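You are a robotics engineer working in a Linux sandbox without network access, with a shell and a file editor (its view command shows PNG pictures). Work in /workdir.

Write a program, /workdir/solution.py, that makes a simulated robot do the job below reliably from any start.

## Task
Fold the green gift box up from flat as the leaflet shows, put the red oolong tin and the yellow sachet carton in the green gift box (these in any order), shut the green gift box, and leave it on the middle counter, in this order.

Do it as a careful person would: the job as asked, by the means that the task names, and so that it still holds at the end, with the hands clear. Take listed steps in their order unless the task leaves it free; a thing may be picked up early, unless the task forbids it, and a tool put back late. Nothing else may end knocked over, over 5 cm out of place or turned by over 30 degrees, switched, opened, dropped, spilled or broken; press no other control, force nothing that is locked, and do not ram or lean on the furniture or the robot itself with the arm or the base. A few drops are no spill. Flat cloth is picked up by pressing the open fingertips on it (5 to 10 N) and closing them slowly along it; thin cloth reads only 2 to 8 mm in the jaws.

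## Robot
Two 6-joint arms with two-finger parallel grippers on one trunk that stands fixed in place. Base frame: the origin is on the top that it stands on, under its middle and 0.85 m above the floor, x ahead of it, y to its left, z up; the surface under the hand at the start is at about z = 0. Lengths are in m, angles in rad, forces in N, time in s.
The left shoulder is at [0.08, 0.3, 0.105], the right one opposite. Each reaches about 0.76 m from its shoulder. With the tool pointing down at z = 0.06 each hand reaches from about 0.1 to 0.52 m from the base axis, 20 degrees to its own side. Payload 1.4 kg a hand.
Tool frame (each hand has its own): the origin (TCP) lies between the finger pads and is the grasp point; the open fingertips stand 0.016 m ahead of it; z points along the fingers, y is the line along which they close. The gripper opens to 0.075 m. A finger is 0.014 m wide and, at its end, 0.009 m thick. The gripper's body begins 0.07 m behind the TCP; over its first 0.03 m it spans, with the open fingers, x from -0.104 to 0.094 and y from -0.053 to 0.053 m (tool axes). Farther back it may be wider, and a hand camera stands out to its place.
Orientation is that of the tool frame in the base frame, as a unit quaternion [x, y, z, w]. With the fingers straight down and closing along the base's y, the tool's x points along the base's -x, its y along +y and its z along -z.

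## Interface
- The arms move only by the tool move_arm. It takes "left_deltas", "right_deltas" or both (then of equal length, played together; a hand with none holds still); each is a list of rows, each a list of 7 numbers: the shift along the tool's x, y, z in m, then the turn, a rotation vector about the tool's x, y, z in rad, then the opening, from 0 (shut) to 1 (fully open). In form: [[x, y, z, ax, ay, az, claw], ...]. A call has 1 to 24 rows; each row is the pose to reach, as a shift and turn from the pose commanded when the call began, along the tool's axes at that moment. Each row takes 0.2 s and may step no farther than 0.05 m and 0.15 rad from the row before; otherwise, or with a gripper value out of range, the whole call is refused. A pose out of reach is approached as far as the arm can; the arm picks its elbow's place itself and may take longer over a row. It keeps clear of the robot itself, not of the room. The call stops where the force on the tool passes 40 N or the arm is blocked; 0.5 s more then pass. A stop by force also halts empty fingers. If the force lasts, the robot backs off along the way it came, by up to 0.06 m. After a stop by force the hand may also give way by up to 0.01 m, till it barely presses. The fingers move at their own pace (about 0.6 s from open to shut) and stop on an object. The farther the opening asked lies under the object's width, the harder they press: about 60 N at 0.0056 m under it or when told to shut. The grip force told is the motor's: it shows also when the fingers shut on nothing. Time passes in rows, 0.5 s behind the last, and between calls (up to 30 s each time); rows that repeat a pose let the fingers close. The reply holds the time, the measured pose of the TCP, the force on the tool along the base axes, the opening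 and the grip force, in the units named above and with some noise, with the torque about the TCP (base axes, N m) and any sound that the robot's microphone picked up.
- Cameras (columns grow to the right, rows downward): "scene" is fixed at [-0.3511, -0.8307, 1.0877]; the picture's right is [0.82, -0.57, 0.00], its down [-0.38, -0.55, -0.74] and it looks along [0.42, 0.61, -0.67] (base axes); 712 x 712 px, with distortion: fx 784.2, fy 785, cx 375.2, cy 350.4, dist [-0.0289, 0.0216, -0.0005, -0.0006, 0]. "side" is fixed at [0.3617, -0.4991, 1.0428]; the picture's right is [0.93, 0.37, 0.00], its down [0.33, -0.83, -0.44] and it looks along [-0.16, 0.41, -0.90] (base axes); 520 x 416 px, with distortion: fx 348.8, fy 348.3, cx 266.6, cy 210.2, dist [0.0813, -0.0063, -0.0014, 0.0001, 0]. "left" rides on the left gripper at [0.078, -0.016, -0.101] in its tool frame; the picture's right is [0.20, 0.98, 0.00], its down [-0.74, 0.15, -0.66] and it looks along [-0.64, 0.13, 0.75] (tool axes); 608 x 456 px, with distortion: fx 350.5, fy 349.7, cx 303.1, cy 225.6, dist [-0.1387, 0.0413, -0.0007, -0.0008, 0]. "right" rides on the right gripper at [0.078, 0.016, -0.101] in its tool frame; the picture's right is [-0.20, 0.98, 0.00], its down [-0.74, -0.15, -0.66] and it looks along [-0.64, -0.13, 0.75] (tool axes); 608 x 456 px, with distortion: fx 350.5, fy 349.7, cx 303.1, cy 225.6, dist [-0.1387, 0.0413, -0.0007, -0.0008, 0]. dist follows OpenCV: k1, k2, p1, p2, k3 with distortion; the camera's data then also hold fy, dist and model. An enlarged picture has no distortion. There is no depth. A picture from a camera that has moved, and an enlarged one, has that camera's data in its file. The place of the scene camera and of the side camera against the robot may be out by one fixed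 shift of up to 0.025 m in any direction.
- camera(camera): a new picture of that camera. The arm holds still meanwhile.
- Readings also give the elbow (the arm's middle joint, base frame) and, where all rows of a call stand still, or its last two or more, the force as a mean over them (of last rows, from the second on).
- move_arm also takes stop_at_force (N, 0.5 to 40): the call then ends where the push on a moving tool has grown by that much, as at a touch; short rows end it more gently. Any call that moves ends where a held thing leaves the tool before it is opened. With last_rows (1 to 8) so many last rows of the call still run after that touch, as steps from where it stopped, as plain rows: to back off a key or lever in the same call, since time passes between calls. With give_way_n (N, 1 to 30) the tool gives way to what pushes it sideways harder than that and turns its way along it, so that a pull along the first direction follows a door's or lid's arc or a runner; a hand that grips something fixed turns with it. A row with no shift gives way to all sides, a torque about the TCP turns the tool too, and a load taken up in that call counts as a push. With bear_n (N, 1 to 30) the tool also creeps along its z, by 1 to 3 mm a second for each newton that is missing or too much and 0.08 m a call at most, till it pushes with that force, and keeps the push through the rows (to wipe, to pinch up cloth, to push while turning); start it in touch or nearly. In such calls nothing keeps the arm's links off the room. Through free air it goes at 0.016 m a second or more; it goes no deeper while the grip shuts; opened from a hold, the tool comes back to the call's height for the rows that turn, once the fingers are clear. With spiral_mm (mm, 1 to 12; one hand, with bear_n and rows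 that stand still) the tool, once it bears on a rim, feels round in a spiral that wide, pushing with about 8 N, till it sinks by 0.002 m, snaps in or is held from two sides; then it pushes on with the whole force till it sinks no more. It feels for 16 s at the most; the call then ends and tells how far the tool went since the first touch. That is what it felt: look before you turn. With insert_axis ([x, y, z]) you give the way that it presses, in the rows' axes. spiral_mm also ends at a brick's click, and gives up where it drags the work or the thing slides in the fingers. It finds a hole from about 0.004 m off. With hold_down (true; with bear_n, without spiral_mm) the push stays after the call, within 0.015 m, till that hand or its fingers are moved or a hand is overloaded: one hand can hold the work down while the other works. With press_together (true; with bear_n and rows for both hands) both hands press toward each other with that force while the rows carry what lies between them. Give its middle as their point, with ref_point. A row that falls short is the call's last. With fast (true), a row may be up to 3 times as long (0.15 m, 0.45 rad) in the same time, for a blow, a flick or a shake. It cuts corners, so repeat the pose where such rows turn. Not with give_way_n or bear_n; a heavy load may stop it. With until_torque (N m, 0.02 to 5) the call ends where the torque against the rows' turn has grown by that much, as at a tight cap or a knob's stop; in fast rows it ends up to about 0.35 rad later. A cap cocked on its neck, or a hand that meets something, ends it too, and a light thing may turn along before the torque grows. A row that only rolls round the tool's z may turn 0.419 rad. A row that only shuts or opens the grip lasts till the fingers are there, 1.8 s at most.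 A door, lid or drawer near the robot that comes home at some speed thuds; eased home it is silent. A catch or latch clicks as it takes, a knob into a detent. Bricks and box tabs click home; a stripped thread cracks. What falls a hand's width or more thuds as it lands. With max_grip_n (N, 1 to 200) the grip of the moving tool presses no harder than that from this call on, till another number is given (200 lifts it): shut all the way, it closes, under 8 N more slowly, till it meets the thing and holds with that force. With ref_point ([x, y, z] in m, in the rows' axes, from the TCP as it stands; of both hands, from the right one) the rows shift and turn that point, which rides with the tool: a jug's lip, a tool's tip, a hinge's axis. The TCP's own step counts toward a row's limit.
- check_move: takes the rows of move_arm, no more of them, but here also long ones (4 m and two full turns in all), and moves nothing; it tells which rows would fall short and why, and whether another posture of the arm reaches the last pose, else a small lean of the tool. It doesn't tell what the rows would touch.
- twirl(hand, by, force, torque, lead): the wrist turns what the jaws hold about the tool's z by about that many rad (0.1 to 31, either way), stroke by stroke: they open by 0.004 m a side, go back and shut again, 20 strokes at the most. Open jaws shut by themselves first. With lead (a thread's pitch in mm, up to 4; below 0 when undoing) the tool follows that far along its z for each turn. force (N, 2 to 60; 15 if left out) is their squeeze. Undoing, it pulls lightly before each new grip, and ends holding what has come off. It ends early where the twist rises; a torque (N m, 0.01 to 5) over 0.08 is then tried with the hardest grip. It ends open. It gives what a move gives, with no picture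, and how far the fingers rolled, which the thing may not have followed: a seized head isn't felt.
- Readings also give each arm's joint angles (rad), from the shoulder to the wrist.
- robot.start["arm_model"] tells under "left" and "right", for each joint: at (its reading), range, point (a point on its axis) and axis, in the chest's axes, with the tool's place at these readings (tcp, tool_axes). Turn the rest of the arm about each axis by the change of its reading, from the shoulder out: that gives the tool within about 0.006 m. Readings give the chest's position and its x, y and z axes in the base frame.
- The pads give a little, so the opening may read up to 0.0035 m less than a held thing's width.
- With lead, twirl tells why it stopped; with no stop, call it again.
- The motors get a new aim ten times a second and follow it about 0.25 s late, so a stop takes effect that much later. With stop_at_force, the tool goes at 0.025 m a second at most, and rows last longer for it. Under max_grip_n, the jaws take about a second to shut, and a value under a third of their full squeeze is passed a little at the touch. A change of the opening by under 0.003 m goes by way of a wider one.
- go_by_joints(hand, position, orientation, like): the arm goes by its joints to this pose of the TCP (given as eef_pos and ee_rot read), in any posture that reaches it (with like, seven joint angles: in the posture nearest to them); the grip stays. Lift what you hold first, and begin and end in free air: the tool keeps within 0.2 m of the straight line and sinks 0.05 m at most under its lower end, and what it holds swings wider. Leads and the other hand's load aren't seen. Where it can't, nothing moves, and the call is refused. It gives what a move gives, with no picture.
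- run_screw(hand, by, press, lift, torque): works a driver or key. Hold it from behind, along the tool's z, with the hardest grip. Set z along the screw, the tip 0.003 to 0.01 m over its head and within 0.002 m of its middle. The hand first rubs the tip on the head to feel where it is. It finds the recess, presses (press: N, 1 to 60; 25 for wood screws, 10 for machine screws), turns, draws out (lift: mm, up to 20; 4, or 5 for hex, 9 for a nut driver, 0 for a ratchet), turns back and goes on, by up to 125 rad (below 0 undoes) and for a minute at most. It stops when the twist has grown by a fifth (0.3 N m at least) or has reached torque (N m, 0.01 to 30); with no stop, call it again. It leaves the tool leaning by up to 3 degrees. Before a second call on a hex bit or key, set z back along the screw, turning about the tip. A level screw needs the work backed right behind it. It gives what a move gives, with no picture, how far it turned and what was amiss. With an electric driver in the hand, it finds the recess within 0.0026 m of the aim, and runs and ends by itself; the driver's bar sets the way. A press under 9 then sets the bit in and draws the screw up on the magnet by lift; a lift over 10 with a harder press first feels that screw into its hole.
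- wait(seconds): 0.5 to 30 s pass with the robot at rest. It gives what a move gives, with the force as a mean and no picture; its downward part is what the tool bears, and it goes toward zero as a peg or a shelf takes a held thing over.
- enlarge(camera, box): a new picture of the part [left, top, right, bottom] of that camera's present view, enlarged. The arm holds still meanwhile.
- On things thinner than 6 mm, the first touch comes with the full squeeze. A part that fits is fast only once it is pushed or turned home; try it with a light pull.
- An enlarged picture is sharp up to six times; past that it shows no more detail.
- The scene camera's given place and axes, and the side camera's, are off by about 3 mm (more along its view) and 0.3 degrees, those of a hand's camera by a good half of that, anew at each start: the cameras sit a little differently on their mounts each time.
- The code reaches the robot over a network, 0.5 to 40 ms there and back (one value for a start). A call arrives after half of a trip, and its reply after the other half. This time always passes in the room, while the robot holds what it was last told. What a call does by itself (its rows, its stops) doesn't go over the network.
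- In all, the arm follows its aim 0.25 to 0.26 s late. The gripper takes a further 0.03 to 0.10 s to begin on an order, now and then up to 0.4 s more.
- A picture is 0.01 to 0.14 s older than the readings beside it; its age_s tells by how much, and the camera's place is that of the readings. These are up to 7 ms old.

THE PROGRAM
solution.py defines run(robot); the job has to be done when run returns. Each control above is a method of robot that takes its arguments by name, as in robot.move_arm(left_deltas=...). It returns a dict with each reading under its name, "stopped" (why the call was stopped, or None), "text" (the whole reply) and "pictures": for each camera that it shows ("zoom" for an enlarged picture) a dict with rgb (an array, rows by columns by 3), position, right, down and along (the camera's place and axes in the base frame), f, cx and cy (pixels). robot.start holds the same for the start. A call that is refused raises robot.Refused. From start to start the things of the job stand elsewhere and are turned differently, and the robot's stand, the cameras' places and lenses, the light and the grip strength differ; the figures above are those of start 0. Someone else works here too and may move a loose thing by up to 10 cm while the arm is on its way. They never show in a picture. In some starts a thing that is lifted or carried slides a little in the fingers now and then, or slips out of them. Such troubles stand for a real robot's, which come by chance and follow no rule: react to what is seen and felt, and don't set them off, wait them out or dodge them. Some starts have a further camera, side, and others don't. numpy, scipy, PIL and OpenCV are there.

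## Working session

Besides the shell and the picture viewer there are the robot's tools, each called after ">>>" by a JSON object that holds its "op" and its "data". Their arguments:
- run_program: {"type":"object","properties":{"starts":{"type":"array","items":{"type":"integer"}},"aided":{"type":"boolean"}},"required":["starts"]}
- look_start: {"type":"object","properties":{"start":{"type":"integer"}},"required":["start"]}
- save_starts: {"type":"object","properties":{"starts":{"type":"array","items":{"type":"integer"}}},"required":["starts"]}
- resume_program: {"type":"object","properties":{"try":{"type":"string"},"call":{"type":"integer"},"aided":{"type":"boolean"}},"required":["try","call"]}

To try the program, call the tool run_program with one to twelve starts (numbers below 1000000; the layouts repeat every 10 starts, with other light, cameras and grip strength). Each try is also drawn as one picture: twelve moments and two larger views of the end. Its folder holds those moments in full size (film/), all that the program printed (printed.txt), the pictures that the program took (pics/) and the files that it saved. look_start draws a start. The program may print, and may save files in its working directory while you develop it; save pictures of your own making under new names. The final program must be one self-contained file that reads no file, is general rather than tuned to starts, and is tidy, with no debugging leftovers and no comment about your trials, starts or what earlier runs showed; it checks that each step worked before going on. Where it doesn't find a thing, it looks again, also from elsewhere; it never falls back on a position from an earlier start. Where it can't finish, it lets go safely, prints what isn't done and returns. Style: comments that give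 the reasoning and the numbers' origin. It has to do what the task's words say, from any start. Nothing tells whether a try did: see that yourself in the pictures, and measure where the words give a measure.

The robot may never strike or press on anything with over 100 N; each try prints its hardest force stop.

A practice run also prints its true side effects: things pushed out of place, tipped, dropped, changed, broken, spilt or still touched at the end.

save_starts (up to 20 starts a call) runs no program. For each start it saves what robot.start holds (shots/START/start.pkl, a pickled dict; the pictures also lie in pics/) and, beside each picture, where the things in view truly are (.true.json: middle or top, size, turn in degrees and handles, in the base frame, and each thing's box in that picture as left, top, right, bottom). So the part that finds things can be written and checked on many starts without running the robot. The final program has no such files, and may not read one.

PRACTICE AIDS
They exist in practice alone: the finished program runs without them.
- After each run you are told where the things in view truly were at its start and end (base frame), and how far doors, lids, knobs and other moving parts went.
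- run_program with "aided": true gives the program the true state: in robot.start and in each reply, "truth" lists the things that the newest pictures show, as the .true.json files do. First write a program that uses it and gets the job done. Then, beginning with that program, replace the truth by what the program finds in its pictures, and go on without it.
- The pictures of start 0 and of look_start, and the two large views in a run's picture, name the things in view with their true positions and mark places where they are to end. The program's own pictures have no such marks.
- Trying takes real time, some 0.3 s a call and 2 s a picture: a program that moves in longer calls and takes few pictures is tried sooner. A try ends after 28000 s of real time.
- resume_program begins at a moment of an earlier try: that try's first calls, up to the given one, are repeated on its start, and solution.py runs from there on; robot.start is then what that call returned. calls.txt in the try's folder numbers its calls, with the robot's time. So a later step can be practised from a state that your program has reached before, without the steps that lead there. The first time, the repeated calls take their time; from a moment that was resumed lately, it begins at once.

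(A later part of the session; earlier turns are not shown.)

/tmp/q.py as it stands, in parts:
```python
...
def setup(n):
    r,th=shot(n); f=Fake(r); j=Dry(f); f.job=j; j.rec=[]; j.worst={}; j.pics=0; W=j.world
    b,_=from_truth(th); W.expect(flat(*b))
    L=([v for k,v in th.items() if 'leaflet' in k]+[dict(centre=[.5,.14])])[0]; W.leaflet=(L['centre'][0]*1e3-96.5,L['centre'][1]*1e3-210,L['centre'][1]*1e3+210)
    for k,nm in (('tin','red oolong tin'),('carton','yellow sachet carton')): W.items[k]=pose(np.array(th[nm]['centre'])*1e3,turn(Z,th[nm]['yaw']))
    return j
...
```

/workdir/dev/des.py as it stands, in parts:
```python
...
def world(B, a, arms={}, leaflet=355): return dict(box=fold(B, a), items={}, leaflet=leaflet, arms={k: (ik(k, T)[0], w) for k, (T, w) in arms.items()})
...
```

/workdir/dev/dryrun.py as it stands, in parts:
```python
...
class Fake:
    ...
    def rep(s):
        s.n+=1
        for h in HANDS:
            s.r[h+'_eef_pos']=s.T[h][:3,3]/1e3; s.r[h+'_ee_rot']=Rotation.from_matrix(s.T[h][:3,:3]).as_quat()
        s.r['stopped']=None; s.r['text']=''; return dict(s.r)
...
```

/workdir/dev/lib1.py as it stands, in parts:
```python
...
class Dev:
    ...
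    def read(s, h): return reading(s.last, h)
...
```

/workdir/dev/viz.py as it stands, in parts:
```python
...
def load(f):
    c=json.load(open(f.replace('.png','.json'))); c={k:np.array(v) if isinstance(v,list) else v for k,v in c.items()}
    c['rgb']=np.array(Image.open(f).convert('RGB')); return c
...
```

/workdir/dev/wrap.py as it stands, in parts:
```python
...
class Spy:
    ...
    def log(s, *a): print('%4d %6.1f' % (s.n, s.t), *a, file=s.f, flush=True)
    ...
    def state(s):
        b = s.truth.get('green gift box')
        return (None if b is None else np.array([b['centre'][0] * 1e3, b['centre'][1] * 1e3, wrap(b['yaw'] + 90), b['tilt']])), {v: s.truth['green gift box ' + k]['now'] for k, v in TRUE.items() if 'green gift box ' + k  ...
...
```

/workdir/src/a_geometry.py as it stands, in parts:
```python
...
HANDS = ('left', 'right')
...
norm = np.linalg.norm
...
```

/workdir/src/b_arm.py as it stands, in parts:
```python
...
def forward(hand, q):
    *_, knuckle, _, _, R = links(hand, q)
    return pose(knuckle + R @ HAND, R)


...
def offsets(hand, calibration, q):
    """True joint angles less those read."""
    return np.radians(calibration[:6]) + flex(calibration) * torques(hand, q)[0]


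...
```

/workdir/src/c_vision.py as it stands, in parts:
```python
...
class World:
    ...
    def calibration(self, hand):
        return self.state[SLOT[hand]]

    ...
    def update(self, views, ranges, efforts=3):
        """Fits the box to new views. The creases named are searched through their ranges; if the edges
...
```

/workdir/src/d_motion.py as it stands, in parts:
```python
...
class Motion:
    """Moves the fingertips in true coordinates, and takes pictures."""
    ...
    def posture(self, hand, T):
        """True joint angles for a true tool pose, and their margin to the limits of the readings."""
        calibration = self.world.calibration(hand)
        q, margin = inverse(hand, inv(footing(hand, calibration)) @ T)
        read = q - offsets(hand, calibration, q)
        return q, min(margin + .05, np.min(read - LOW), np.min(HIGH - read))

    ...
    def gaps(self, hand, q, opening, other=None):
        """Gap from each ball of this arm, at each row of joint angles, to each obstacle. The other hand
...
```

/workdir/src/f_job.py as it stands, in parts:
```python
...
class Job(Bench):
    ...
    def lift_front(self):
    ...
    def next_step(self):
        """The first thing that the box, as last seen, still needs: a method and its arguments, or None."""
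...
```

```bash
cd /workdir
cat > dev/lg.sh <<'E'
#!/bin/bash
# lg.sh RUN_START from to [width]
awk -v a=$2 -v b=$3 '$1>=a && $1<=b' /workdir/runs/$1*/log.txt | grep -v "wait<checkpoint" | sed -E 's/ +/ /g; s/\[ /[/g; s/ cpu[0-9.]+$//; s/ move / /; s/UPDATE/U/; s/travel<way_is_free<face/face/' | cut -c1-${4:-200}
E
chmod +x dev/lg.sh; for s in 1 3; do grep -E "======|TROUBLE" runs/084_start$s/log.txt | awk '{printf "%s:%s%s ", $1, $4, ($3=="TROUBLE"?"!":"")}'; echo; done; dev/lg.sh 084_start3 150 235
```

```text
41:set_aside 60:pull_back 70:stopped! 87:pull_back 102:pull_back 118:pull_back 133:lift_tuck 159:lift_tuck 173:raise_lid 204:lift_front 229:lift_front 245:fold_back 255:the! 273:fold_back 282:right! 303:raise_lid 320:the! 337:raise_lid 343:the! 
38:set_aside 57:pull_back 74:lift_tuck 99:lift_tuck 113:raise_lid 143:lift_front 168:lift_front 184:lift_front 201:lift_front 219:fold_back 230:the! 247:raise_lid 247:a! 266:raise_lid 266:a! 280:raise_lid 280:a! 298:raise_lid 299:a! 
 150 246.1 approach<pin<holder<lift_edge<lift_front r1 F[-1 -1 -2] w0.0 g39 
 151 248.0 feel<pin<holder<lift_edge<lift_front r7 F[0 -3 10] w0.0 g40 
 152 249.1 pin<holder<lift_edge<lift_front r3 F[1 1 22] w0.0 g39 
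 153 249.9 travel<approach<lift_edge<lift_front l1 F[0 0 2] w0.0 g39 
 156 249.9 U[scsile] fit 0.85 n509 box [214.7 50.8 -28.4] err [5.7 3.8 -0.4] F -5(0) B 39 tuck 51 tL -3(0) feR 4
 157 251.0 approach<lift_edge<lift_front l1 F[-1 1 -3] w0.0 g39 
 158 253.1 feel<lift_edge<lift_front l8 F[-1 -2 23] w0.0 g39 
 159 255.3 lift_edge<lift_front l8 F[-9 6 -1] w0.0 g39 
 160 256.2 lift_edge<lift_front l2 F[-8 4 -4] w0.0 g40 
 161 261.2 lift_edge<lift_front l22 F[-7 4 -2] w0.0 g39 
 162 264.7 wait wait<lift_edge<lift_front 
 163 268.1 lift_edge<lift_front l14 F[-1 0 -3] w0.0 g40 
 164 274.0 face<inspect<lift_front l23 F[1 -2 3] w0.0 g39 
 167 274.0 U[scsile] fit 0.71 n622 box [216.4 49.8 -29.6] err [5.4 3.8 0.4] F -2(25!) B 39 tuck 51 feL 9(1) iL 3(-0) feR 10(1!)
 168 275.7 ====== lift_front cpu 31
 169 281.4 travel<approach<lift_edge<lift_front l24 F[0 0 2] w0.0 g40 
 172 281.4 U[scsile] fit 0.69 n422 box [216.7 49.6 -29.7] err [5.7 3.6 0.3] F -10(25!) B 39 tuck 51 feL 9(1) iL 3(-0) feR 13(1!)
 173 282.9 approach<lift_edge<lift_front l1 F[-1 3 -2] w0.0 g40 
 174 285.1 feel<lift_edge<lift_front l8 F[-2 -2 24] w0.0 g40 
 175 287.2 lift_edge<lift_front l8 F[-11 7 1] w0.0 g39 
 176 288.4 lift_edge<lift_front l2 F[-7 6 0] w0.0 g39 
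 177 293.3 lift_edge<lift_front l22 F[-3 1 -3] w0.0 g39 
 178 296.8 wait wait<lift_edge<lift_front 
 179 300.2 lift_edge<lift_front l14 F[2 0 -3] w0.0 g39 
 180 306.2 face<inspect<lift_front l24 F[0 -2 0] w0.0 g40 
 183 306.2 U[scsile] fit 0.70 n605 box [216.7 49.3 -29.8] err [4.7 4.3 0.2] F 7(39!) B 39 tuck 51 feL 12(1!) iL 3(-0) feR 15(1!)
 184 308.3 ====== lift_front cpu 34
 185 314.1 travel<approach<lift_edge<lift_front l24 F[-1 0 2] w0.0 g39 
 186 314.9 travel<approach<lift_edge<lift_front l1 F[1 0 2] w0.0 g40 
 189 314.9 U[scsile] fit 0.77 n430 box [216.8 48.9 -29.8] err [4.8 3.9 0.2] F 24(30) B 39 tuck 51 feL 10(1!) iL 4(-0) feR 6(1)
 190 316.1 approach<lift_edge<lift_front l1 F[-2 4 -1] w0.0 g39 
 191 319.4 lift_edge<lift_front l14 F[-11 9 4] w0.0 g39 
 192 320.6 lift_edge<lift_front l2 F[-8 2 3] w0.0 g40 
 193 323.3 lift_edge<lift_front l11 F[-2 0 -4] w0.0 g39 
 194 326.8 wait wait<lift_edge<lift_front 
 195 330.2 lift_edge<lift_front l14 F[0 0 -3] w0.0 g39 
 196 335.9 face<inspect<lift_front l24 F[2 -2 2] w0.0 g39 
 197 337.2 face<inspect<lift_front l3 F[1 -2 3] w0.0 g40 
 200 337.2 U[scsile] fit 0.73 n608 box [216.9 48.9 -29.9] err [4.9 3.9 0.1] F 13(42!) B 39 tuck 51 feL 13(1!) feR 14(1!)
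 201 338.8 ====== lift_front cpu 36
 202 344.7 travel<approach<lift_edge<lift_front l24 F[0 1 2] w0.0 g40 
 203 346.6 travel<approach<lift_edge<lift_front l7 F[0 1 2] w0.0 g39 
 206 346.6 U[scsile] fit 0.72 n411 box [217. 48.8 -29.9] err [5. 3.8 0.1] F 16(42!) B 39 tuck 51 feL 13(1!) iL 3(-0) feR 14(1!)
 207 347.9 approach<lift_edge<lift_front l1 F[-1 2 -2] w0.0 g39 
 208 351.4 lift_edge<lift_front l15 F[-3 5 2] w0.0 g39 
 209 352.4 lift_edge<lift_front l2 F[-1 0 -4] w0.0 g40 
 210 357.8 lift_edge<lift_front l24 F[1 -1 3] w0.0 g40 
 211 359.1 lift_edge<lift_front l4 F[-1 4 12] w0.0 g39 
 212 364.6 wait wait<lift_edge<lift_front 
 213 368.3 lift_edge<lift_front l16 F[0 0 -4] w0.0 g40 
 214 370.1 withdraw<release<lift_front r6 F[-1 1 -2] w0.0 g38 
 215 371.9 face<inspect<lift_front l6 F[2 -1 1] w0.0 g39 
 218 371.9 U[scsile] fit 0.89 n816 box [217.1 48.7 -30. ] err [5.1 3.7 0. ] F 82 B 39 tuck 51 feL -5 feR -4
 219 373.5 ====== fold_back cpu 38
 220 378.9 travel<park<fold_back l24 F[-4 -2 -2] w0.0 g39 
 221 385.6 travel<approach<pinch<fold_back r24 F[0 0 2] w30.3 g0 
 222 388.3 travel<approach<pinch<fold_back r10 F[3 -1 1] w30.3 g0 
 225 388.3 U[scsiri] fit 0.32 n221 box [218.7 45.4 -28.6] err [6.7 2.4 0.4] TILT17 F 86(83) B 26(37!) lid 14(1!) tuck 56(51) feL -7 wL -8(0!) oL 3(0) iL 4(-0) feR -2
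 227 388.3 U[scsiri] fit 0.41 n261 box [218.4 46.2 -28.5] err [6.4 3.2 0.5] TILT17 F 87(83) B 26(37!) tuck 39(51!) feL -5 oL 3(0) tL -6(0) iL 10(-0!) feR -2 wR -4(-0) oR 5(0) iR 6(0)
 228 392.3 approach<pinch<fold_back r1 F[-5 3 0] w30.3 g0 
 229 393.9 pinch<fold_back r5 F[1 -2 4] w30.3 g0 
 230 395.4 shut_on_card<pinch<fold_back r5 F[2 -1 -2] w0.1 g36 
 230 395.4 TROUBLE the jaws missed the back ear fold_back:1628>pinch:1393>shut_on_card:1399
 231 396.2 let_go<recover<recover l1 F[-3 -2 -1] w0.0 g39 
 232 397.7 withdraw<let_go<recover<recover l5 F[-5 -1 -2] w0.0 g39 
 233 398.6 let_go<recover<recover r1 F[-2 -2 3] w0.1 g37 
 234 400.2 withdraw<let_go<recover<recover r5 F[-6 2 1] w0.1 g36 
 235 401.2 travel<park<let_go<recover<recover l2 F[4 0 2] w0.0 g39 
```

View /workdir/runs/084_start9/film.png

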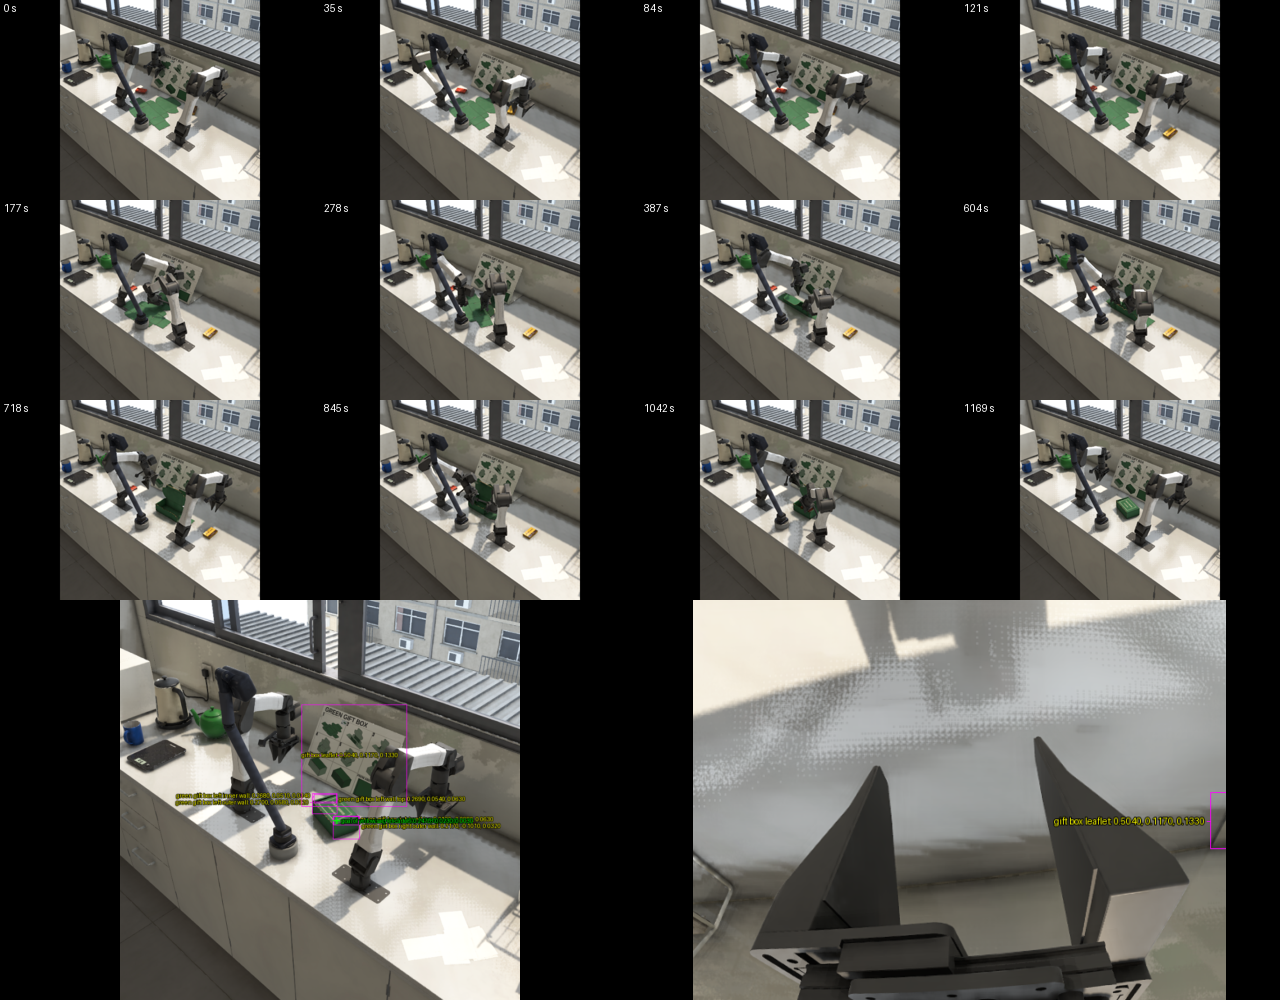

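```bash
cd /workdir; for s in 0 1 3 9; do python3 - <<E
import os,numpy as np,time
d='runs/084_start$s/'; rows=np.loadtxt(d+'ck.txt'); t0=os.path.getmtime(d+'solution.py')
print($s,time.strftime('%H:%M',time.gmtime(t0)),' '.join('%d/%d/%d'%(r[0],r[1],os.path.getmtime(d+'ck_%d.pkl'%r[0])-t0) for r in rows[::2]))
E
done; nproc; ps aux --sort=-%cpu | head -5 | cut -c1-150; du -sh runs/084_start9; ls runs/084_start9/pics | wc -l
```

```text
0 16:39 51/115/203 95/184/318 139/261/491 180/328/653 232/438/873 303/548/1124 336/605/1255 375/665/1418 446/769/1692 477/821/1843 535/906/2102 593/997/2367 642/1093/2625 683/1159/2758 725/1247/2911
1 16:39 41/89/156 87/173/287 118/221/370 159/287/498 204/366/691 245/442/874 303/583/1145
3 16:39 38/74/138 74/120/230 113/177/342 168/275/575 201/338/721 247/436/958 280/519/1078
9 16:39 35/80/142 73/122/226 113/183/335 158/261/517 201/328/684 248/424/905 315/546/1133 353/608/1265 386/672/1428 459/788/1739 497/849/1930 544/926/2216 604/1017/2424 663/1125/2705
2
USER       PID %CPU %MEM    VSZ   RSS TTY      STAT START   TIME COMMAND
root         1  0.6  0.3  66864 12648 ?        S<Ll 16:32   0:25 /process_api --firecracker-init --addr 0.0.0.0:2024 --max-ws-buffer-size 32768 --bloc
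root       411  0.5  0.0      0     0 ?        I    16:32   0:19 [kdamond.0]
root      1462  0.1  0.0      0     0 ?        I    17:31   0:00 [kworker/1:1-mm_percpu_wq]
319M	runs/084_start9
572
```

```bash
cd /workdir; free -m | head -2; cat > dev/errs.py <<'E'
# compact list of looks: only the wrong parts
import sys,re,glob
for d in sorted(glob.glob('/workdir/runs/'+sys.argv[1]+'*')):
    a,b=(int(sys.argv[2]),int(sys.argv[3])) if len(sys.argv)>3 else (0,9999); out=[]; base=None
    for l in open(d+'/log.txt'):
        p=l.split()
        if len(p)<3 or not p[0].isdigit() or not a<=int(p[0])<=b: continue
        if p[2]=='======': out.append('\n%s %s:'%(p[0],' '.join(p[3:-2])))
        elif p[2] in('TROUBLE','GIVEUP'): out.append('<<%s %s>>'%(p[0],' '.join(p[3:])[:110].rsplit(' ',1)[0]))
        elif p[2]=='MEET': out.append(' '.join(p[2:6]))
        elif p[2].startswith('UPDATE'):
            m=re.search(r'err \[(.*?)\]',l); e=[float(x) for x in m.group(1).split()] if m else [0,0,0]; base=base or e
            bad=re.findall(r'(\w+) (-?\d+)\((-?\d+)!\)',l); d3=[x-y for x,y in zip(e,base)]
            out.append('%s~%s'%(p[0],p[4][1:])+('' if max(map(abs,d3))<3.5 else '[%.0f,%.0f,%.0f]'%tuple(d3))+''.join(re.findall(r'TILT\d+',l))+''.join(',%s%s/%s'%x for x in bad))
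        elif 'heard' in l or 'click' in l: out.append('click@'+p[0])
    print(d[14:],' '.join(out))
E
python3 dev/errs.py 084_start0;  python3 dev/errs.py 084_start9
```

```text
               total        used        free      shared  buff/cache   available
Mem:            3987         354        3174          13         685        3632
084_start0 9~.74 39~.78[-3,-14,0] 48~.81[-4,-14,0] 
51 set_aside carton: 
70 lift_tuck: 76~.79[-4,-13,0] 83~.82[-4,-13,0] 94~.85[-4,-14,0] 
95 lift_tuck: 99~.82[-4,-14,0] 108~.81[-4,-14,0] 
109 raise_lid: 116~.77[-4,-14,0] 124~.69[-3,-15,0]TILT1 138~.77[-4,-12,-0]TILT2 
139 lift_front: 145~.79[-4,-12,-0]TILT2 152~.86[-4,-13,-0] 163~.79[-4,-12,0] 
164 lift_front: 168~.80[-4,-12,0] 179~.86[-4,-13,0]TILT1 
180 fold_back: 187~.83[-4,-12,-0]TILT1 194~.89[-4,-13,-0] 198~.89[-4,-13,-0] 210~.91[-3,-12,0]TILT1 
211 break_top 1: 217~.89[-3,-13,-0]TILT1 <<217 the box is not where it was>> 229~.86[-3,-13,-0]TILT1,tR9/1 
232 break_top 1: 237~.83[-3,-13,-0]TILT1 243~.87[-3,-13,0]TILT1 251~.89[-3,-13,-1]TILT1 258~.88[-3,-12,0]TILT1 268~.88[-3,-12,0]TILT1 272~.89[-3,-12,0]TILT1 276~.89[-3,-12,0]TILT1 
277 fold_ear 1 back: 283~.90[-3,-13,0]TILT1 289~.88[-3,-12,0]TILT1 294~.86[-4,-12,0]TILT1 302~.80[-3,-12,-0]TILT1 
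303 fold_ear 1 front: 308~.87[-3,-12,-0] 317~.91[-3,-12,-0] 
318 raise_side 1: 322~.90[-4,-13,-0],tL29/20 335~.91[-3,-12,0],tL36/22,iL-11/1 
336 set_back_upright 1: 340~.92[-3,-12,-0],tL36/22,iL-10/1 349~.92[-3,-13,-0],tL34/22,iL-11/1 
350 roll_side 1: 354~.91[-3,-13,-0],tL33/22,iL-10/1 click@360 366~.86[-2,-12,-1],tuck41/50,tL96/82 370~.88[-3,-12,-1],tuck41/50,tL98/82,iL89/97 374~.89[-3,-13,-1],tuck40/50,tL99/82,iL89/97 
375 break_top -1: 382~.87[-2,-12,0]TILT1 388~.83[-3,-13,-0] 395~.88[-2,-13,0]TILT1 402~.84[-3,-14,0] 412~.82[-3,-14,-0] 416~.84[-3,-14,-0] 420~.83[-3,-14,-0],lid-10/-1 
421 fold_ear -1 back: 427~.83[-3,-12,-1]TILT1 433~.81[-3,-13,-1] 437~.85[-3,-13,-1] 445~.83[-3,-13,0] 
446 fold_ear -1 front: 450~.82[-3,-13,0] 458~.82[-3,-13,0] 
459 raise_side -1: 463~.93[-2,-13,0] 476~.93[-3,-13,0],beR81/70,tR33/24,iR-7/1 
477 roll_side -1: 481~.90[-3,-13,-0],beR81/70,tR32/24,iR-7/1 click@490 496~.85[-3,-13,-1],beR81/89,tR96/84 500~.85[-2,-13,-1],beR80/89,tR98/84 504~.86[-2,-13,-1],beR78/89,tR96/84 
505 pack carton: 508~.92[-2,-13,-1] 523~.90[-3,-13,-1] 530~.92[-3,-13,-1] 
535 pack tin: 537~.92[-2,-13,-1] 552~.87[-3,-13,-1] 559~.92[-2,-13,-1] 
564 fold_wing 1: 570~.89[-3,-13,-1] 576~.90[-2,-13,0] 580~.92[-3,-13,0] 592~.80[-3,-12,0] 
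593 fold_wing -1: 602~.87[-3,-12,0] 608~.90[-3,-12,-0] 612~.93[-3,-13,-0] 624~.77[-3,-12,-0]TILT1,wR70/62 
625 fold_wing -1: 629~.90[-3,-13,-0]TILT1 641~.73[-3,-13,1],tuck52/41 
642 shut_lid: 645~.91[-3,-12,0] 650~.91[-3,-12,0] 654~.90[-3,-12,0] 665~.86[-3,-12,0] 
666 shut_lid: 668~.83[-4,-12,0] 672~.87[-3,-12,0] 682~.90[-4,-13,-0] 
683 shut_lid: 689~.90[-4,-14,-0] <<689 the box is not where it was>> 702~.83[-4,-12,0] 
705 shut_lid: 709~.92[-3,-13,0] <<709 the box is not where it was>> 722~.86[-3,-12,-0] 
725 shut_lid: 729~.94[-3,-13,0] <<729 the box is not where it was>> 741~.92[-3,-12,0] 
744 shut_lid: 748~.89[-3,-13,-0] <<748 the box is not where it was>>
084_start9 32~.81 
35 set_aside tin: 
54 set_aside carton: 
73 pull_back: 78~.80 86~.80 
88 lift_tuck: 94~.72 101~.71[-0,4,-0] 112~.72 
113 lift_tuck: 117~.73[1,4,0] 126~.73[0,4,0] 
127 raise_lid: 135~.77 143~.77 157~.80 
158 lift_front: 164~.72 171~.71 182~.55,F-8/24,feL10/1 
183 lift_front: 187~.60,F-4/24,feL11/1 198~.55[-1,4,-0],F18/38,feL13/1,feR-12/1 200~.59[-1,4,-0],F20/38,feL13/1,feR-11/1 
201 lift_front: 205~.56,F18/38,feL12/1,feR-15/1 216~.84[1,5,-0] 
217 fold_back: 223~.87 230~.83[2,5,0]TILT1 234~.80[2,6,0]TILT1,tuck63/51 247~.80[0,4,-0],F59/76 
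248 lift_front: 253~.70[1,4,-0],F61/76 <<253 the box is not where it was>> 267~.94 
270 break_top 1: 276~.88 282~.92[1,4,-0]TILT1 288~.94 295~.94 305~.94 310~.91 314~.91[-0,4,-0] 
315 fold_ear 1 back: 320~.88[0,4,-0] 326~.87[-0,4,-0],tuck62/49 331~.89[-1,4,-0],tuck63/49 339~.86[0,4,-1],tuck68/49 
340 fold_ear 1 front: 344~.91[0,4,-0],tuck68/49 352~.86[0,4,-0],tuck68/49,beL89/77 
353 raise_side 1: 359~.88[1,4,-0],tuck68/49,beL89/77 372~.90[2,6,-0]TILT3,tuck66/49 
373 set_back_upright 1: 377~.85[3,7,-1]TILT3,tuck66/49 385~.77[2,5,-0]TILT2,tuck74/49 
386 roll_side 1: 391~.87[2,5,0]TILT2,tuck78/49 403~.85,tuck84/49,tL95/77,iL91/102 407~.86,tuck86/49,tL96/78,iL92/102 411~.88,tuck89/49,tL102/78,iL85/101 
412 break_top -1: 418~.68,tuck90/47,tL88/78,iL91/101 424~.69[1,4,-1],tuck92/47,wL9/0,tL88/78,iL91/101 433~.85,tuck92/47,wL9/0,tL88/78,iL91/101 440~.90,tuck92/47,wL9/0,tL88/78,iL91/101 450~.92,tuck92/47,wL9/0,tL88/78,iL91/101 454~.83,tuck92/47,wL9/0,tL88/78,iL91/101 458~.82,lid-9/-0,tuck91/47,wL9/0,tL88/78,iL91/101 
459 fold_ear -1 back: 465~.67,tuck79/47,tL88/78,iL91/101 471~.57,tuck78/47,wL10/0,tL88/78,iL91/101 475~.69,tuck78/47,wL12/0,tL88/78,iL91/101 483~.64,tuck74/47,wL15/0,tL88/79,iL91/101 
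484 fold_ear -1 front: 488~.79,tuck60/47,wL14/0,tL88/79,iL91/101 496~.81,tL88/79,iL91/101,beR86/67 
497 raise_side -1: 501~.86,tL88/79,iL91/101,beR86/67 514~.86,tL88/79,iL91/101,beR83/67,tR37/26,iR-9/1 
515 roll_side -1: 520~.86,tL88/79,iL91/101,beR83/67,tR36/26,iR-10/1 click@529 535~.91[1,4,-1],tL88/79,iL91/101,beR79/89 539~.87[1,4,-1],tL88/79,iL91/101,beR79/89,tR95/87 543~.88[1,4,-1],tL88/79,iL91/101,beR79/89 
544 pack carton: 547~.93[1,4,-1],tL88/79,iL91/101 562~.92[1,4,-1],tL88/79,iL91/101 569~.94[1,4,-1],tL88/79,iL91/101 
574 pack tin: 576~.93[1,4,-1],tL88/79,iL91/101 592~.91[1,4,-1],tL88/79,iL91/101 599~.95[0,4,-1],tL88/79,iL91/101 
604 fold_wing 1: 610~.90,tL88/79,iL91/101 616~.92,tL88/79,iL91/100 620~.90,tL88/79,iL91/100 click@623 632~.90 
633 fold_wing -1: 640~.91[0,4,-1] 646~.91[0,4,-1] 650~.89[0,4,-1] 662~.88 
663 shut_lid: 666~.89 671~.91 675~.89 686~.90,wL90/98 
687 None:
```

```bash
cd /workdir; dev/lg.sh 084_start0 210 217 150; echo; dev/lg.sh 084_start0 593 689 190 | grep -v "face<" | sed -E 's/ feL.*wL/ wL/; s/ oL.*wR/ wR/; s/ oR.*//'
```

```text
 210 391.7 U[scsile] fit 0.91 n1041 box [244.3 62.2 1.2] err [2.3 9.2 0.2] TILT1 F 76 B 89 tuck 49 beL -13 beR -13 oR -5 tR 5(1)
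 211 393.3 ====== break_top 1 cpu 40
 212 398.4 travel<park<break_top l20 F[0 0 2] w0.0 g46 
 213 404.1 travel<approach<pinch<hold_front<break_top r24 F[-1 -1 1] w27.4 g0 
 214 408.0 travel<approach<pinch<hold_front<break_top r17 F[-1 -4 -3] w27.4 g0 
 217 408.0 U[scsiri] fit 0.89 n490 box [227.5 65.6 -5.3] err [2.5 8.6 -0.3] TILT1 F 76 B 87 tuck 49 beL -12 beR -13 oR -5 tR 6(1)
 217 408.0 TROUBLE the box is not where it was break_top:1662>hold_front:1411>pinch:1391>approach:1309

 593 997.8 ====== fold_wing -1 cpu 99
 594 1000.0 withdraw<release<fold_wing r8 F[-2 0 -4] w28.3 g0 
 595 1005.9 travel<park<fold_wing r24 F[-2 0 -4] w28.3 g0 
 596 1011.4 travel<park<fold_wing r24 F[-6 0 -5] w28.3 g0 
 597 1015.1 travel<park<fold_wing r16 F[-1 0 2] w28.3 g0 
 598 1020.8 travel<approach<pinch<hold_front<fold_wing l24 F[3 -1 2] w27.6 g0 
 599 1023.4 travel<approach<pinch<hold_front<fold_wing l10 F[-2 4 -2] w27.6 g0 
 602 1023.4 U[scsile] fit 0.87 n431 box [236.8 -40. 5.2] err [2.8 9. 0.2] F 89 B 90 tuck 40 wL 94 oL 91 tL 88(83) iL 91(96) feR 89 beR 89
 603 1025.0 approach<pinch<hold_front<fold_wing l3 F[-1 4 -1] w27.6 g0 
 604 1026.3 pinch<hold_front<fold_wing l4 F[2 0 3] w27.6 g0 
 605 1027.9 shut_on_card<pinch<hold_front<fold_wing l5 F[-2 4 0] w2.4 g60 
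 606 1030.0 hold_front<fold_wing l8 F[2 -6 8] w2.4 g60 
 608 1030.0 U[scsi] fit 0.90 n411 box [238.9 20.6 -0.1] err [2.9 9.6 -0.1] F 88 B 90 tuck 40 wL 95 oL 91 tL 88(83) iL 91(96) feR 89 beR 89
 609 1035.9 travel<approach<fold_wing r24 F[4 -2 1] w0.1 g42 
 612 1035.9 U[scsiri] fit 0.93 n390 box [238.1 20.4 -0.3] err [2.1 8.4 -0.3] F 88 B 90 tuck 40 wL 94 oL 91 tL 88(83) iL 91(96) feR 89 beR 89
 613 1037.2 approach<fold_wing r1 F[5 -3 1] w0.1 g42 
 614 1039.4 fold_wing r8 F[3 -1 1] w0.1 g42 
 615 1043.5 fold_wing r18 F[4 1 1] w34.3 g0 
 616 1046.1 fold_wing r10 F[1 -14 8] w21.9 g2 
 617 1047.6 fold_wing r5 F[-3 -6 2] w9.6 g1 
 618 1053.1 wait wait<fold_wing 
 619 1054.2 fold_wing r3 F[3 1 1] w68.0 g0 
 620 1056.6 fold_wing r9 F[-5 1 -2] w68.0 g0 
 624 1060.7 U[scsiri] fit 0.77 n196 box [240.9 31.8 2.9] err [2.9 8.8 -0.1] TILT1 F 88 B 90 tuck 39 wL 95 wR 70(62!)
 625 1062.5 ====== fold_wing -1 cpu 103
 626 1067.9 travel<approach<fold_wing r24 F[-1 0 2] w51.3 g0 
 629 1067.9 U[scsiri] fit 0.90 n292 box [240.4 30.1 2.1] err [2.4 8.1 0.1] TILT1 F 90 B 91 tuck 40 wL 92 wR 66(62)
 630 1069.1 approach<fold_wing r1 F[4 -3 1] w51.3 g0 
 631 1071.2 fold_wing r8 F[2 -1 3] w51.3 g0 
 632 1073.3 fold_wing r8 F[5 1 0] w34.2 g0 
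 633 1076.4 fold_wing r10 F[-4 -10 0] w22.0 g0 
 634 1078.4 fold_wing r5 F[-2 -1 -2] w7.7 g2 
 635 1083.9 wait wait<fold_wing 
 636 1085.0 fold_wing r3 F[5 1 1] w68.3 g0 
 637 1087.4 fold_wing r9 F[-4 0 -2] w68.3 g0 
 641 1091.7 U[scsiri] fit 0.73 n267 box [239.1 29.5 1.8] err [2.1 8.5 0.8] F 90 B 88 tuck 52(41!) wL 93 wR 96(93)
 642 1093.3 ====== shut_lid cpu 104
 643 1096.0 hold_front<shut_lid l11 F[-6 4 5] w2.2 g60 
 645 1096.0 U[scsi] fit 0.91 n192 box [244. -17.3 -17.6] err [2. 8.7 0.4] F 89 B 89 tuck 51(43) wL 93 wR 94
 646 1098.5 withdraw<release<shut_lid l8 F[0 0 -3] w28.2 g0 
 647 1104.3 travel<park<shut_lid l24 F[-2 0 0] w28.2 g0 
 648 1107.3 travel<park<shut_lid l12 F[-4 -1 -2] w28.2 g0 
 650 1107.3 U[scsi] fit 0.91 n229 box [244.3 -17.1 -17.8] err [2.3 8.9 0.2] F 91 B 90 tuck 43 wL 93 wR 96
 651 1110.8 travel<approach<shut_lid r11 F[-5 -2 -6] w40.2 g0 
 654 1110.8 U[scsiri] fit 0.90 n352 box [244.5 -17.1 -17.8] err [2.5 8.9 0.2] F 92 B 90 tuck 43 wL 93 wR 96
 655 1112.0 approach<shut_lid r1 F[4 4 4] w40.2 g0 
 656 1118.1 shut_lid r24 F[2 2 4] w36.6 g1 
 657 1121.7 shut_lid r13 F[0 3 3] w32.2 g1 
 658 1123.5 shut_lid r6 F[1 -4 0] w70.0 g0 
 659 1125.6 shut_lid r8 F[-1 0 11] w70.2 g1 
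 660 1129.1 wait wait<shut_lid 
 661 1131.8 shut_lid r11 F[0 0 -3] w69.9 g0 
 665 1133.8 U[scsiri] fit 0.86 n369 box [252. -20. -15.7] err [2. 9. 0.3] F 90 B 94 lid 47 tuck 51 wL 90 wR 95
 666 1135.4 ====== shut_lid cpu 107
 668 1135.4 U[scsi] fit 0.83 n164 box [251.8 -20.1 -15.7] err [1.8 8.9 0.3] F 90 B 94 lid 47 tuck 51 wL 90 wR 95
 669 1139.1 travel<approach<shut_lid r12 F[-1 -4 -2] w48.5 g0 
 672 1139.1 U[scsiri] fit 0.87 n299 box [252. -20. -15.7] err [2. 9. 0.3] F 92 B 92 lid 48 tuck 50 wL 90 wR 95
 673 1140.3 approach<shut_lid r1 F[-1 0 1] w48.5 g0 
 674 1145.1 shut_lid r21 F[0 -1 3] w31.6 g0 
 675 1146.8 shut_lid r6 F[0 -5 -1] w70.2 g0 
 676 1149.0 shut_lid r8 F[1 2 4] w70.2 g0 
 677 1152.5 wait wait<shut_lid 
 678 1155.2 shut_lid r11 F[0 0 -3] w70.2 g0 
 682 1157.5 U[scsiri] fit 0.90 n469 box [295.7 -28.6 -14.3] err [1.7 8.4 -0.3] F 91 B 91 lid 54 tuck 60 wL 91 wR 95
 683 1159.7 ====== shut_lid cpu 110
 684 1164.7 travel<park<shut_lid r20 F[-6 1 -3] w70.2 g0 
 685 1170.3 travel<approach<pinch<hold_front<shut_lid l24 F[-1 1 1] w28.2 g0 
 686 1171.1 travel<approach<pinch<hold_front<shut_lid l1 F[-4 4 -1] w28.2 g0 
 689 1171.1 U[scsile] fit 0.90 n358 box [290.9 -65.4 -9.1] err [1.9 7.6 -0.1] F 92 B 92 lid 49 tuck 63 wL 91 wR 96(93)
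 689 1171.1 TROUBLE the box is not where it was shut_lid:1928>hold_front:1411>pinch:1391>approach:1309
```

```bash
cd /workdir; cat >> dev/q.py <<'E'
def replay(run,n,cls=None):
    s=int(run.split('start')[1]); j=setup(s%10); c=pickle.load(open('/workdir/runs/%s/ck_%d.pkl'%(run,n),'rb')); j.world.__dict__.update(c['world']); j.__dict__.update(c['job'])
    for h in HANDS:
        j.arms[h].__dict__.update(c['arms'][h]); q=j.posture(h,j.arms[h].meant)[0]; j.robot.T[h]=j.arms[h].sent=forward(h,q-offsets(h,j.world.calibration(h),q)); j.robot.r[h+'_gripper_width']=j.arms[h].opening/1e3
    j.reply=j.robot.rep()
    r0=Motion.route
    def route(s,hand,q0,q1,opening,**k):
        c0=time.process_time(); p=r0(s,hand,q0,q1,opening,**k); cpu=time.process_time()-c0
        fine=np.array([np.interp(np.linspace(0,len(p)-1,97),range(len(p)),c) for c in p.T]).T; g=s.gaps(hand,fine,opening); m=np.array([v.min(1) for v in g.values()]); r=m.min(0)
        i=r.argmin(); print(' route',hand,np.degrees(q0).round().astype(int).tolist(),np.degrees(q1).round().astype(int).tolist(),'len %.0f'%norm(np.diff(p,axis=0)*[300,350,300,240,170,80],axis=1).sum(),'cpu%.1f'%cpu,'min %.0f %s at %d'%(r[i],list(g)[m[:,i].argmin()],i),r[::6].round().astype(int).tolist())
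        return p
    j.route=lambda *a,**k: route(j,*a,**k)
    return j
E
cat > /tmp/q4.py <<'E'
exec(open('/workdir/dev/q.py').read())
for run,n in (('084_start0',211),('084_start0',683),('084_start3',219),('084_start1',245),('084_start0',593),('084_start9',248)):
    j=replay(run,n); st=j.next_step(); print(run,n,st[0].__name__,j.world.state[[0,1,5]])
    def stop(*a,**k): raise KeyboardInterrupt
    j.look=stop
    try: st[0](*st[1:])
    except KeyboardInterrupt: pass
E
python3 /tmp/q4.py; dev/lg.sh 084_start1 60 132 170 | grep -E "pull_back|U\[" | grep -v "face\|park\|travel" | head -32;  dev/lg.sh 084_start1 244 256 150
```

```text
084_start0 211 break_top [244.3  62.2   1.2]
 route left [-65, -16, 111, 69, -9, -34] [7, 3, 106, 72, 0, 7] len 491 cpu0.5 min 17 tuck at 14 [35, 31, 20, 22, 33, 42, 57, 77, 81, 74, 68, 62, 58, 55, 53, 51, 49]
 route right [-7, 17, 88, 75, 0, -7] [71, -20, 138, 22, -3, -23] len 949 cpu0.5 min -2 front earR at 94 [77, 72, 63, 53, 53, 61, 70, 80, 91, 104, 115, 91, 60, 30, 21, 32, 12]
084_start0 683 shut_lid [295.7 -28.6 -14.3]
 route right [92, -24, 121, 66, 27, 58] [-7, 17, 88, 76, 0, -7] len 629 cpu0.5 min 27 tuck at 42 [61, 71, 57, 49, 44, 41, 34, 27, 33, 39, 50, 69, 71, 71, 73, 75, 77]
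 route left [7, 3, 106, 72, 0, 7] [-41, 2, 117, 43, 35, 57] len 320 cpu0.5 min -8 lid at 94 [48, 55, 63, 60, 58, 57, 57, 60, 64, 71, 76, 61, 42, 24, 8, -6, -6]
084_start3 219 fold_back [217.1  48.7 -30. ]
 route left [-19, -28, 127, 70, 30, 68] [8, 4, 104, 72, 0, 8] len 294 cpu0.0 min 45 robot at 88 [50, 51, 54, 58, 61, 59, 58, 56, 54, 52, 50, 49, 47, 46, 46, 45, 46]
 route right [50, 14, 113, 40, -24, 1] [6, 5, 137, 36, -66, -27] len 817 cpu1.9 min -4 wingR at 94 [10, 27, 37, 55, 58, 59, 61, 66, 74, 81, 89, 98, 90, 79, 60, 30, 18]
084_start1 245 fold_back [210.   40.2 -27.3]
 route left [-25, -30, 128, 68, 29, 61] [7, 4, 105, 72, 0, 7] len 315 cpu0.0 min 48 robot at 89 [53, 54, 57, 59, 59, 58, 57, 56, 54, 53, 52, 50, 49, 48, 48, 48, 48]
 route right [52, 10, 118, 40, -25, 1] [5, 7, 137, 46, -66, -39] len 800 cpu0.7 min 9 floor at 0 [9, 16, 28, 61, 60, 37, 29, 38, 24, 33, 45, 56, 53, 30, 27, 26, 17]
084_start0 593 fold_wing [239.8 -26.8  -1.7]
 route right [51, -31, 139, 40, -23, -33] [-7, 17, 88, 76, 0, -7] len 643 cpu0.6 min 14 front at 0 [14, 20, 17, 22, 19, 15, 40, 66, 91, 96, 89, 97, 112, 114, 102, 89, 77]
 route left [-46, 0, 84, 78, 5, 13] [-58, -16, 134, 28, 20, 28] len 724 cpu0.5 min -5 wingL at 94 [44, 56, 66, 88, 93, 91, 89, 74, 56, 56, 56, 56, 41, 28, 36, 13, 2]
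084_start9 248 lift_front [249.7  59.3   2. ]
 route left [-66, -16, 111, 70, -9, -34] [-71, -8, 119, 62, 5, 17] len 116 cpu0.0 min 19 front at 95 [36, 36, 36, 36, 34, 31, 30, 29, 30, 32, 34, 35, 32, 29, 25, 22, 19]
 route right [-6, 20, 85, 76, 0, -6] [48, 37, 79, 67, -29, -34] len 324 cpu0.4 min -28 lid at 96 [69, 71, 74, 53, 25, 15, -3, 1, 7, 10, 14, 5, -12, -13, -15, -14, -28]
 60 109.6 ====== pull_back cpu 19
 66 119.2 U[scsiri] fit 0.84 n568 box [148.2 45. -32.2] err [1.2 -0. -0.2] feL 3(-0)
 67 120.7 approach<pull_back r1 F[-3 -3 -1] w0.1 g38 
 68 123.1 feel<pull_back l9 F[0 0 10] w0.1 g27 r9 F[-8 0 24] w0.1 g38 
 69 128.5 pull_back l24 F[3 -4 0] w0.1 g27 r24 F[-13 -15 30] w0.1 g38 
 70 129.7 pull_back l8 F[-5 6 4] w0.1 g26 r8 F[1 4 6] w0.1 g39 stops so far: 1 | stopped in row 3 (right hand): the arm was blocked (hand on something outside); the comma
 70 129.7 TROUBLE stopped in row 3 (right hand): the arm was blocked (hand on something outside); the commanded pose is now the measured one pull_back:1473>move_together:
 84 157.1 U[scsileri] fit 0.80 n821 box [101.3 84.2 -23.6] err [3.3 0.2 0.4] feL 3(0) tL -8(0) iL 6(0)
 87 173.6 ====== pull_back cpu 26
 92 179.9 U[scsiri] fit 0.80 n582 box [101.4 84.3 -23.6] err [3.4 0.3 0.4] tL -8(0) iL 5(0)
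 93 181.3 approach<pull_back r1 F[-3 -4 -1] w0.1 g38 stops so far: 1
 94 183.7 feel<pull_back l9 F[0 0 15] w0.1 g27 r9 F[-4 -5 16] w0.1 g38 stops so far: 1
 95 188.7 pull_back l22 F[4 -3 -1] w0.1 g26 r22 F[-8 -16 10] w0.1 g38 stops so far: 1
 96 190.4 pull_back l5 F[0 1 -3] w0.1 g26 r5 F[1 1 -3] w0.1 g38 stops so far: 1
 100 190.4 U[scsileri] fit 0.80 n608 box [96.8 106. -12.7] err [3.8 2. 0.3] tL -6(0) iL 7(0)
 102 196.5 ====== pull_back cpu 29
 107 201.4 U[scsiri] fit 0.79 n519 box [96.6 105.4 -12.7] err [3.6 1.4 0.3] tL -7(0) iL 7(0)
 108 202.7 approach<pull_back r1 F[2 5 0] w0.1 g39 stops so far: 1
 109 205.1 feel<pull_back l9 F[-1 1 17] w0.1 g26 r9 F[-1 0 15] w0.1 g39 stops so far: 1
 110 208.4 pull_back l14 F[4 -2 1] w0.1 g26 r14 F[-5 -14 11] w0.1 g38 stops so far: 1
 111 210.0 pull_back l5 F[-1 0 -2] w0.1 g26 r5 F[0 0 -2] w0.1 g39 stops so far: 1
 115 210.0 U[scsileri] fit 0.79 n603 box [96.1 109.6 -10.9] err [4.1 2.6 0.1] tL -7(0) iL 8(0)
 118 221.7 ====== pull_back cpu 32
 123 226.6 U[scsiri] fit 0.79 n524 box [95.7 108.6 -10.9] err [3.7 1.6 0.1] tL -7(0) iL 8(0)
 124 228.0 approach<pull_back r1 F[1 1 -2] w0.1 g38 stops so far: 1
 125 230.4 feel<pull_back l9 F[0 1 16] w0.1 g26 r9 F[-3 -2 17] w0.1 g39 stops so far: 1
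 126 233.8 pull_back l14 F[4 -2 0] w0.1 g26 r14 F[-5 -12 11] w0.1 g38 stops so far: 1
 127 235.4 pull_back l5 F[2 -1 -1] w0.1 g27 r5 F[0 2 -3] w0.1 g38 stops so far: 1
 131 235.4 U[scsileri] fit 0.81 n614 box [96.3 112.3 -9.3] err [4.3 2.3 -0.3] tL -7(0) iL 8(0!)
 244 441.1 U[scsile] fit 0.88 n664 box [210. 40.2 -27.3] err [3. 2.2 -0.3] F 83 B 37 tuck 52 feL -8 tL -4(0) iL 7(0) feR -7
 245 442.9 ====== fold_back cpu 46
 246 448.4 travel<park<fold_back l24 F[-4 -1 -2] w0.0 g38 stops so far: 1
 247 455.0 travel<approach<pinch<fold_back r24 F[-2 1 -4] w29.8 g0 stops so far: 1
 248 460.5 travel<approach<pinch<fold_back r24 F[-1 0 -2] w29.8 g0 stops so far: 1
 249 465.8 travel<approach<pinch<fold_back r24 F[0 0 2] w29.8 g0 stops so far: 1
 250 469.8 travel<approach<pinch<fold_back r17 F[0 1 2] w29.8 g0 stops so far: 1
 253 469.8 U[scsiri] fit 0.36 n279 box [197. 85.5 -48.9] err [4. -1.5 1.1] TILT13 F 89(83) B 26(37!) tuck 52 feL -5 iL 10(0!) feR -2(-7) tR 3(-0) iR 5
 255 469.8 U[scsiri] fit 0.55 n416 box [198.4 89.4 -50.1] err [5.4 2.4 -0.1] TILT13 F 89(83) B 28(37!) tuck 46(51) feL 12(-7!) oL 21(0!) tL -20(0!) iL
 255 469.8 TROUBLE the box is not where it was fold_back:1628>pinch:1391>approach:1309
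 256 473.8 let_go<recover<recover l1 F[-3 -1 -2] w0.0 g39 stops so far: 1
```

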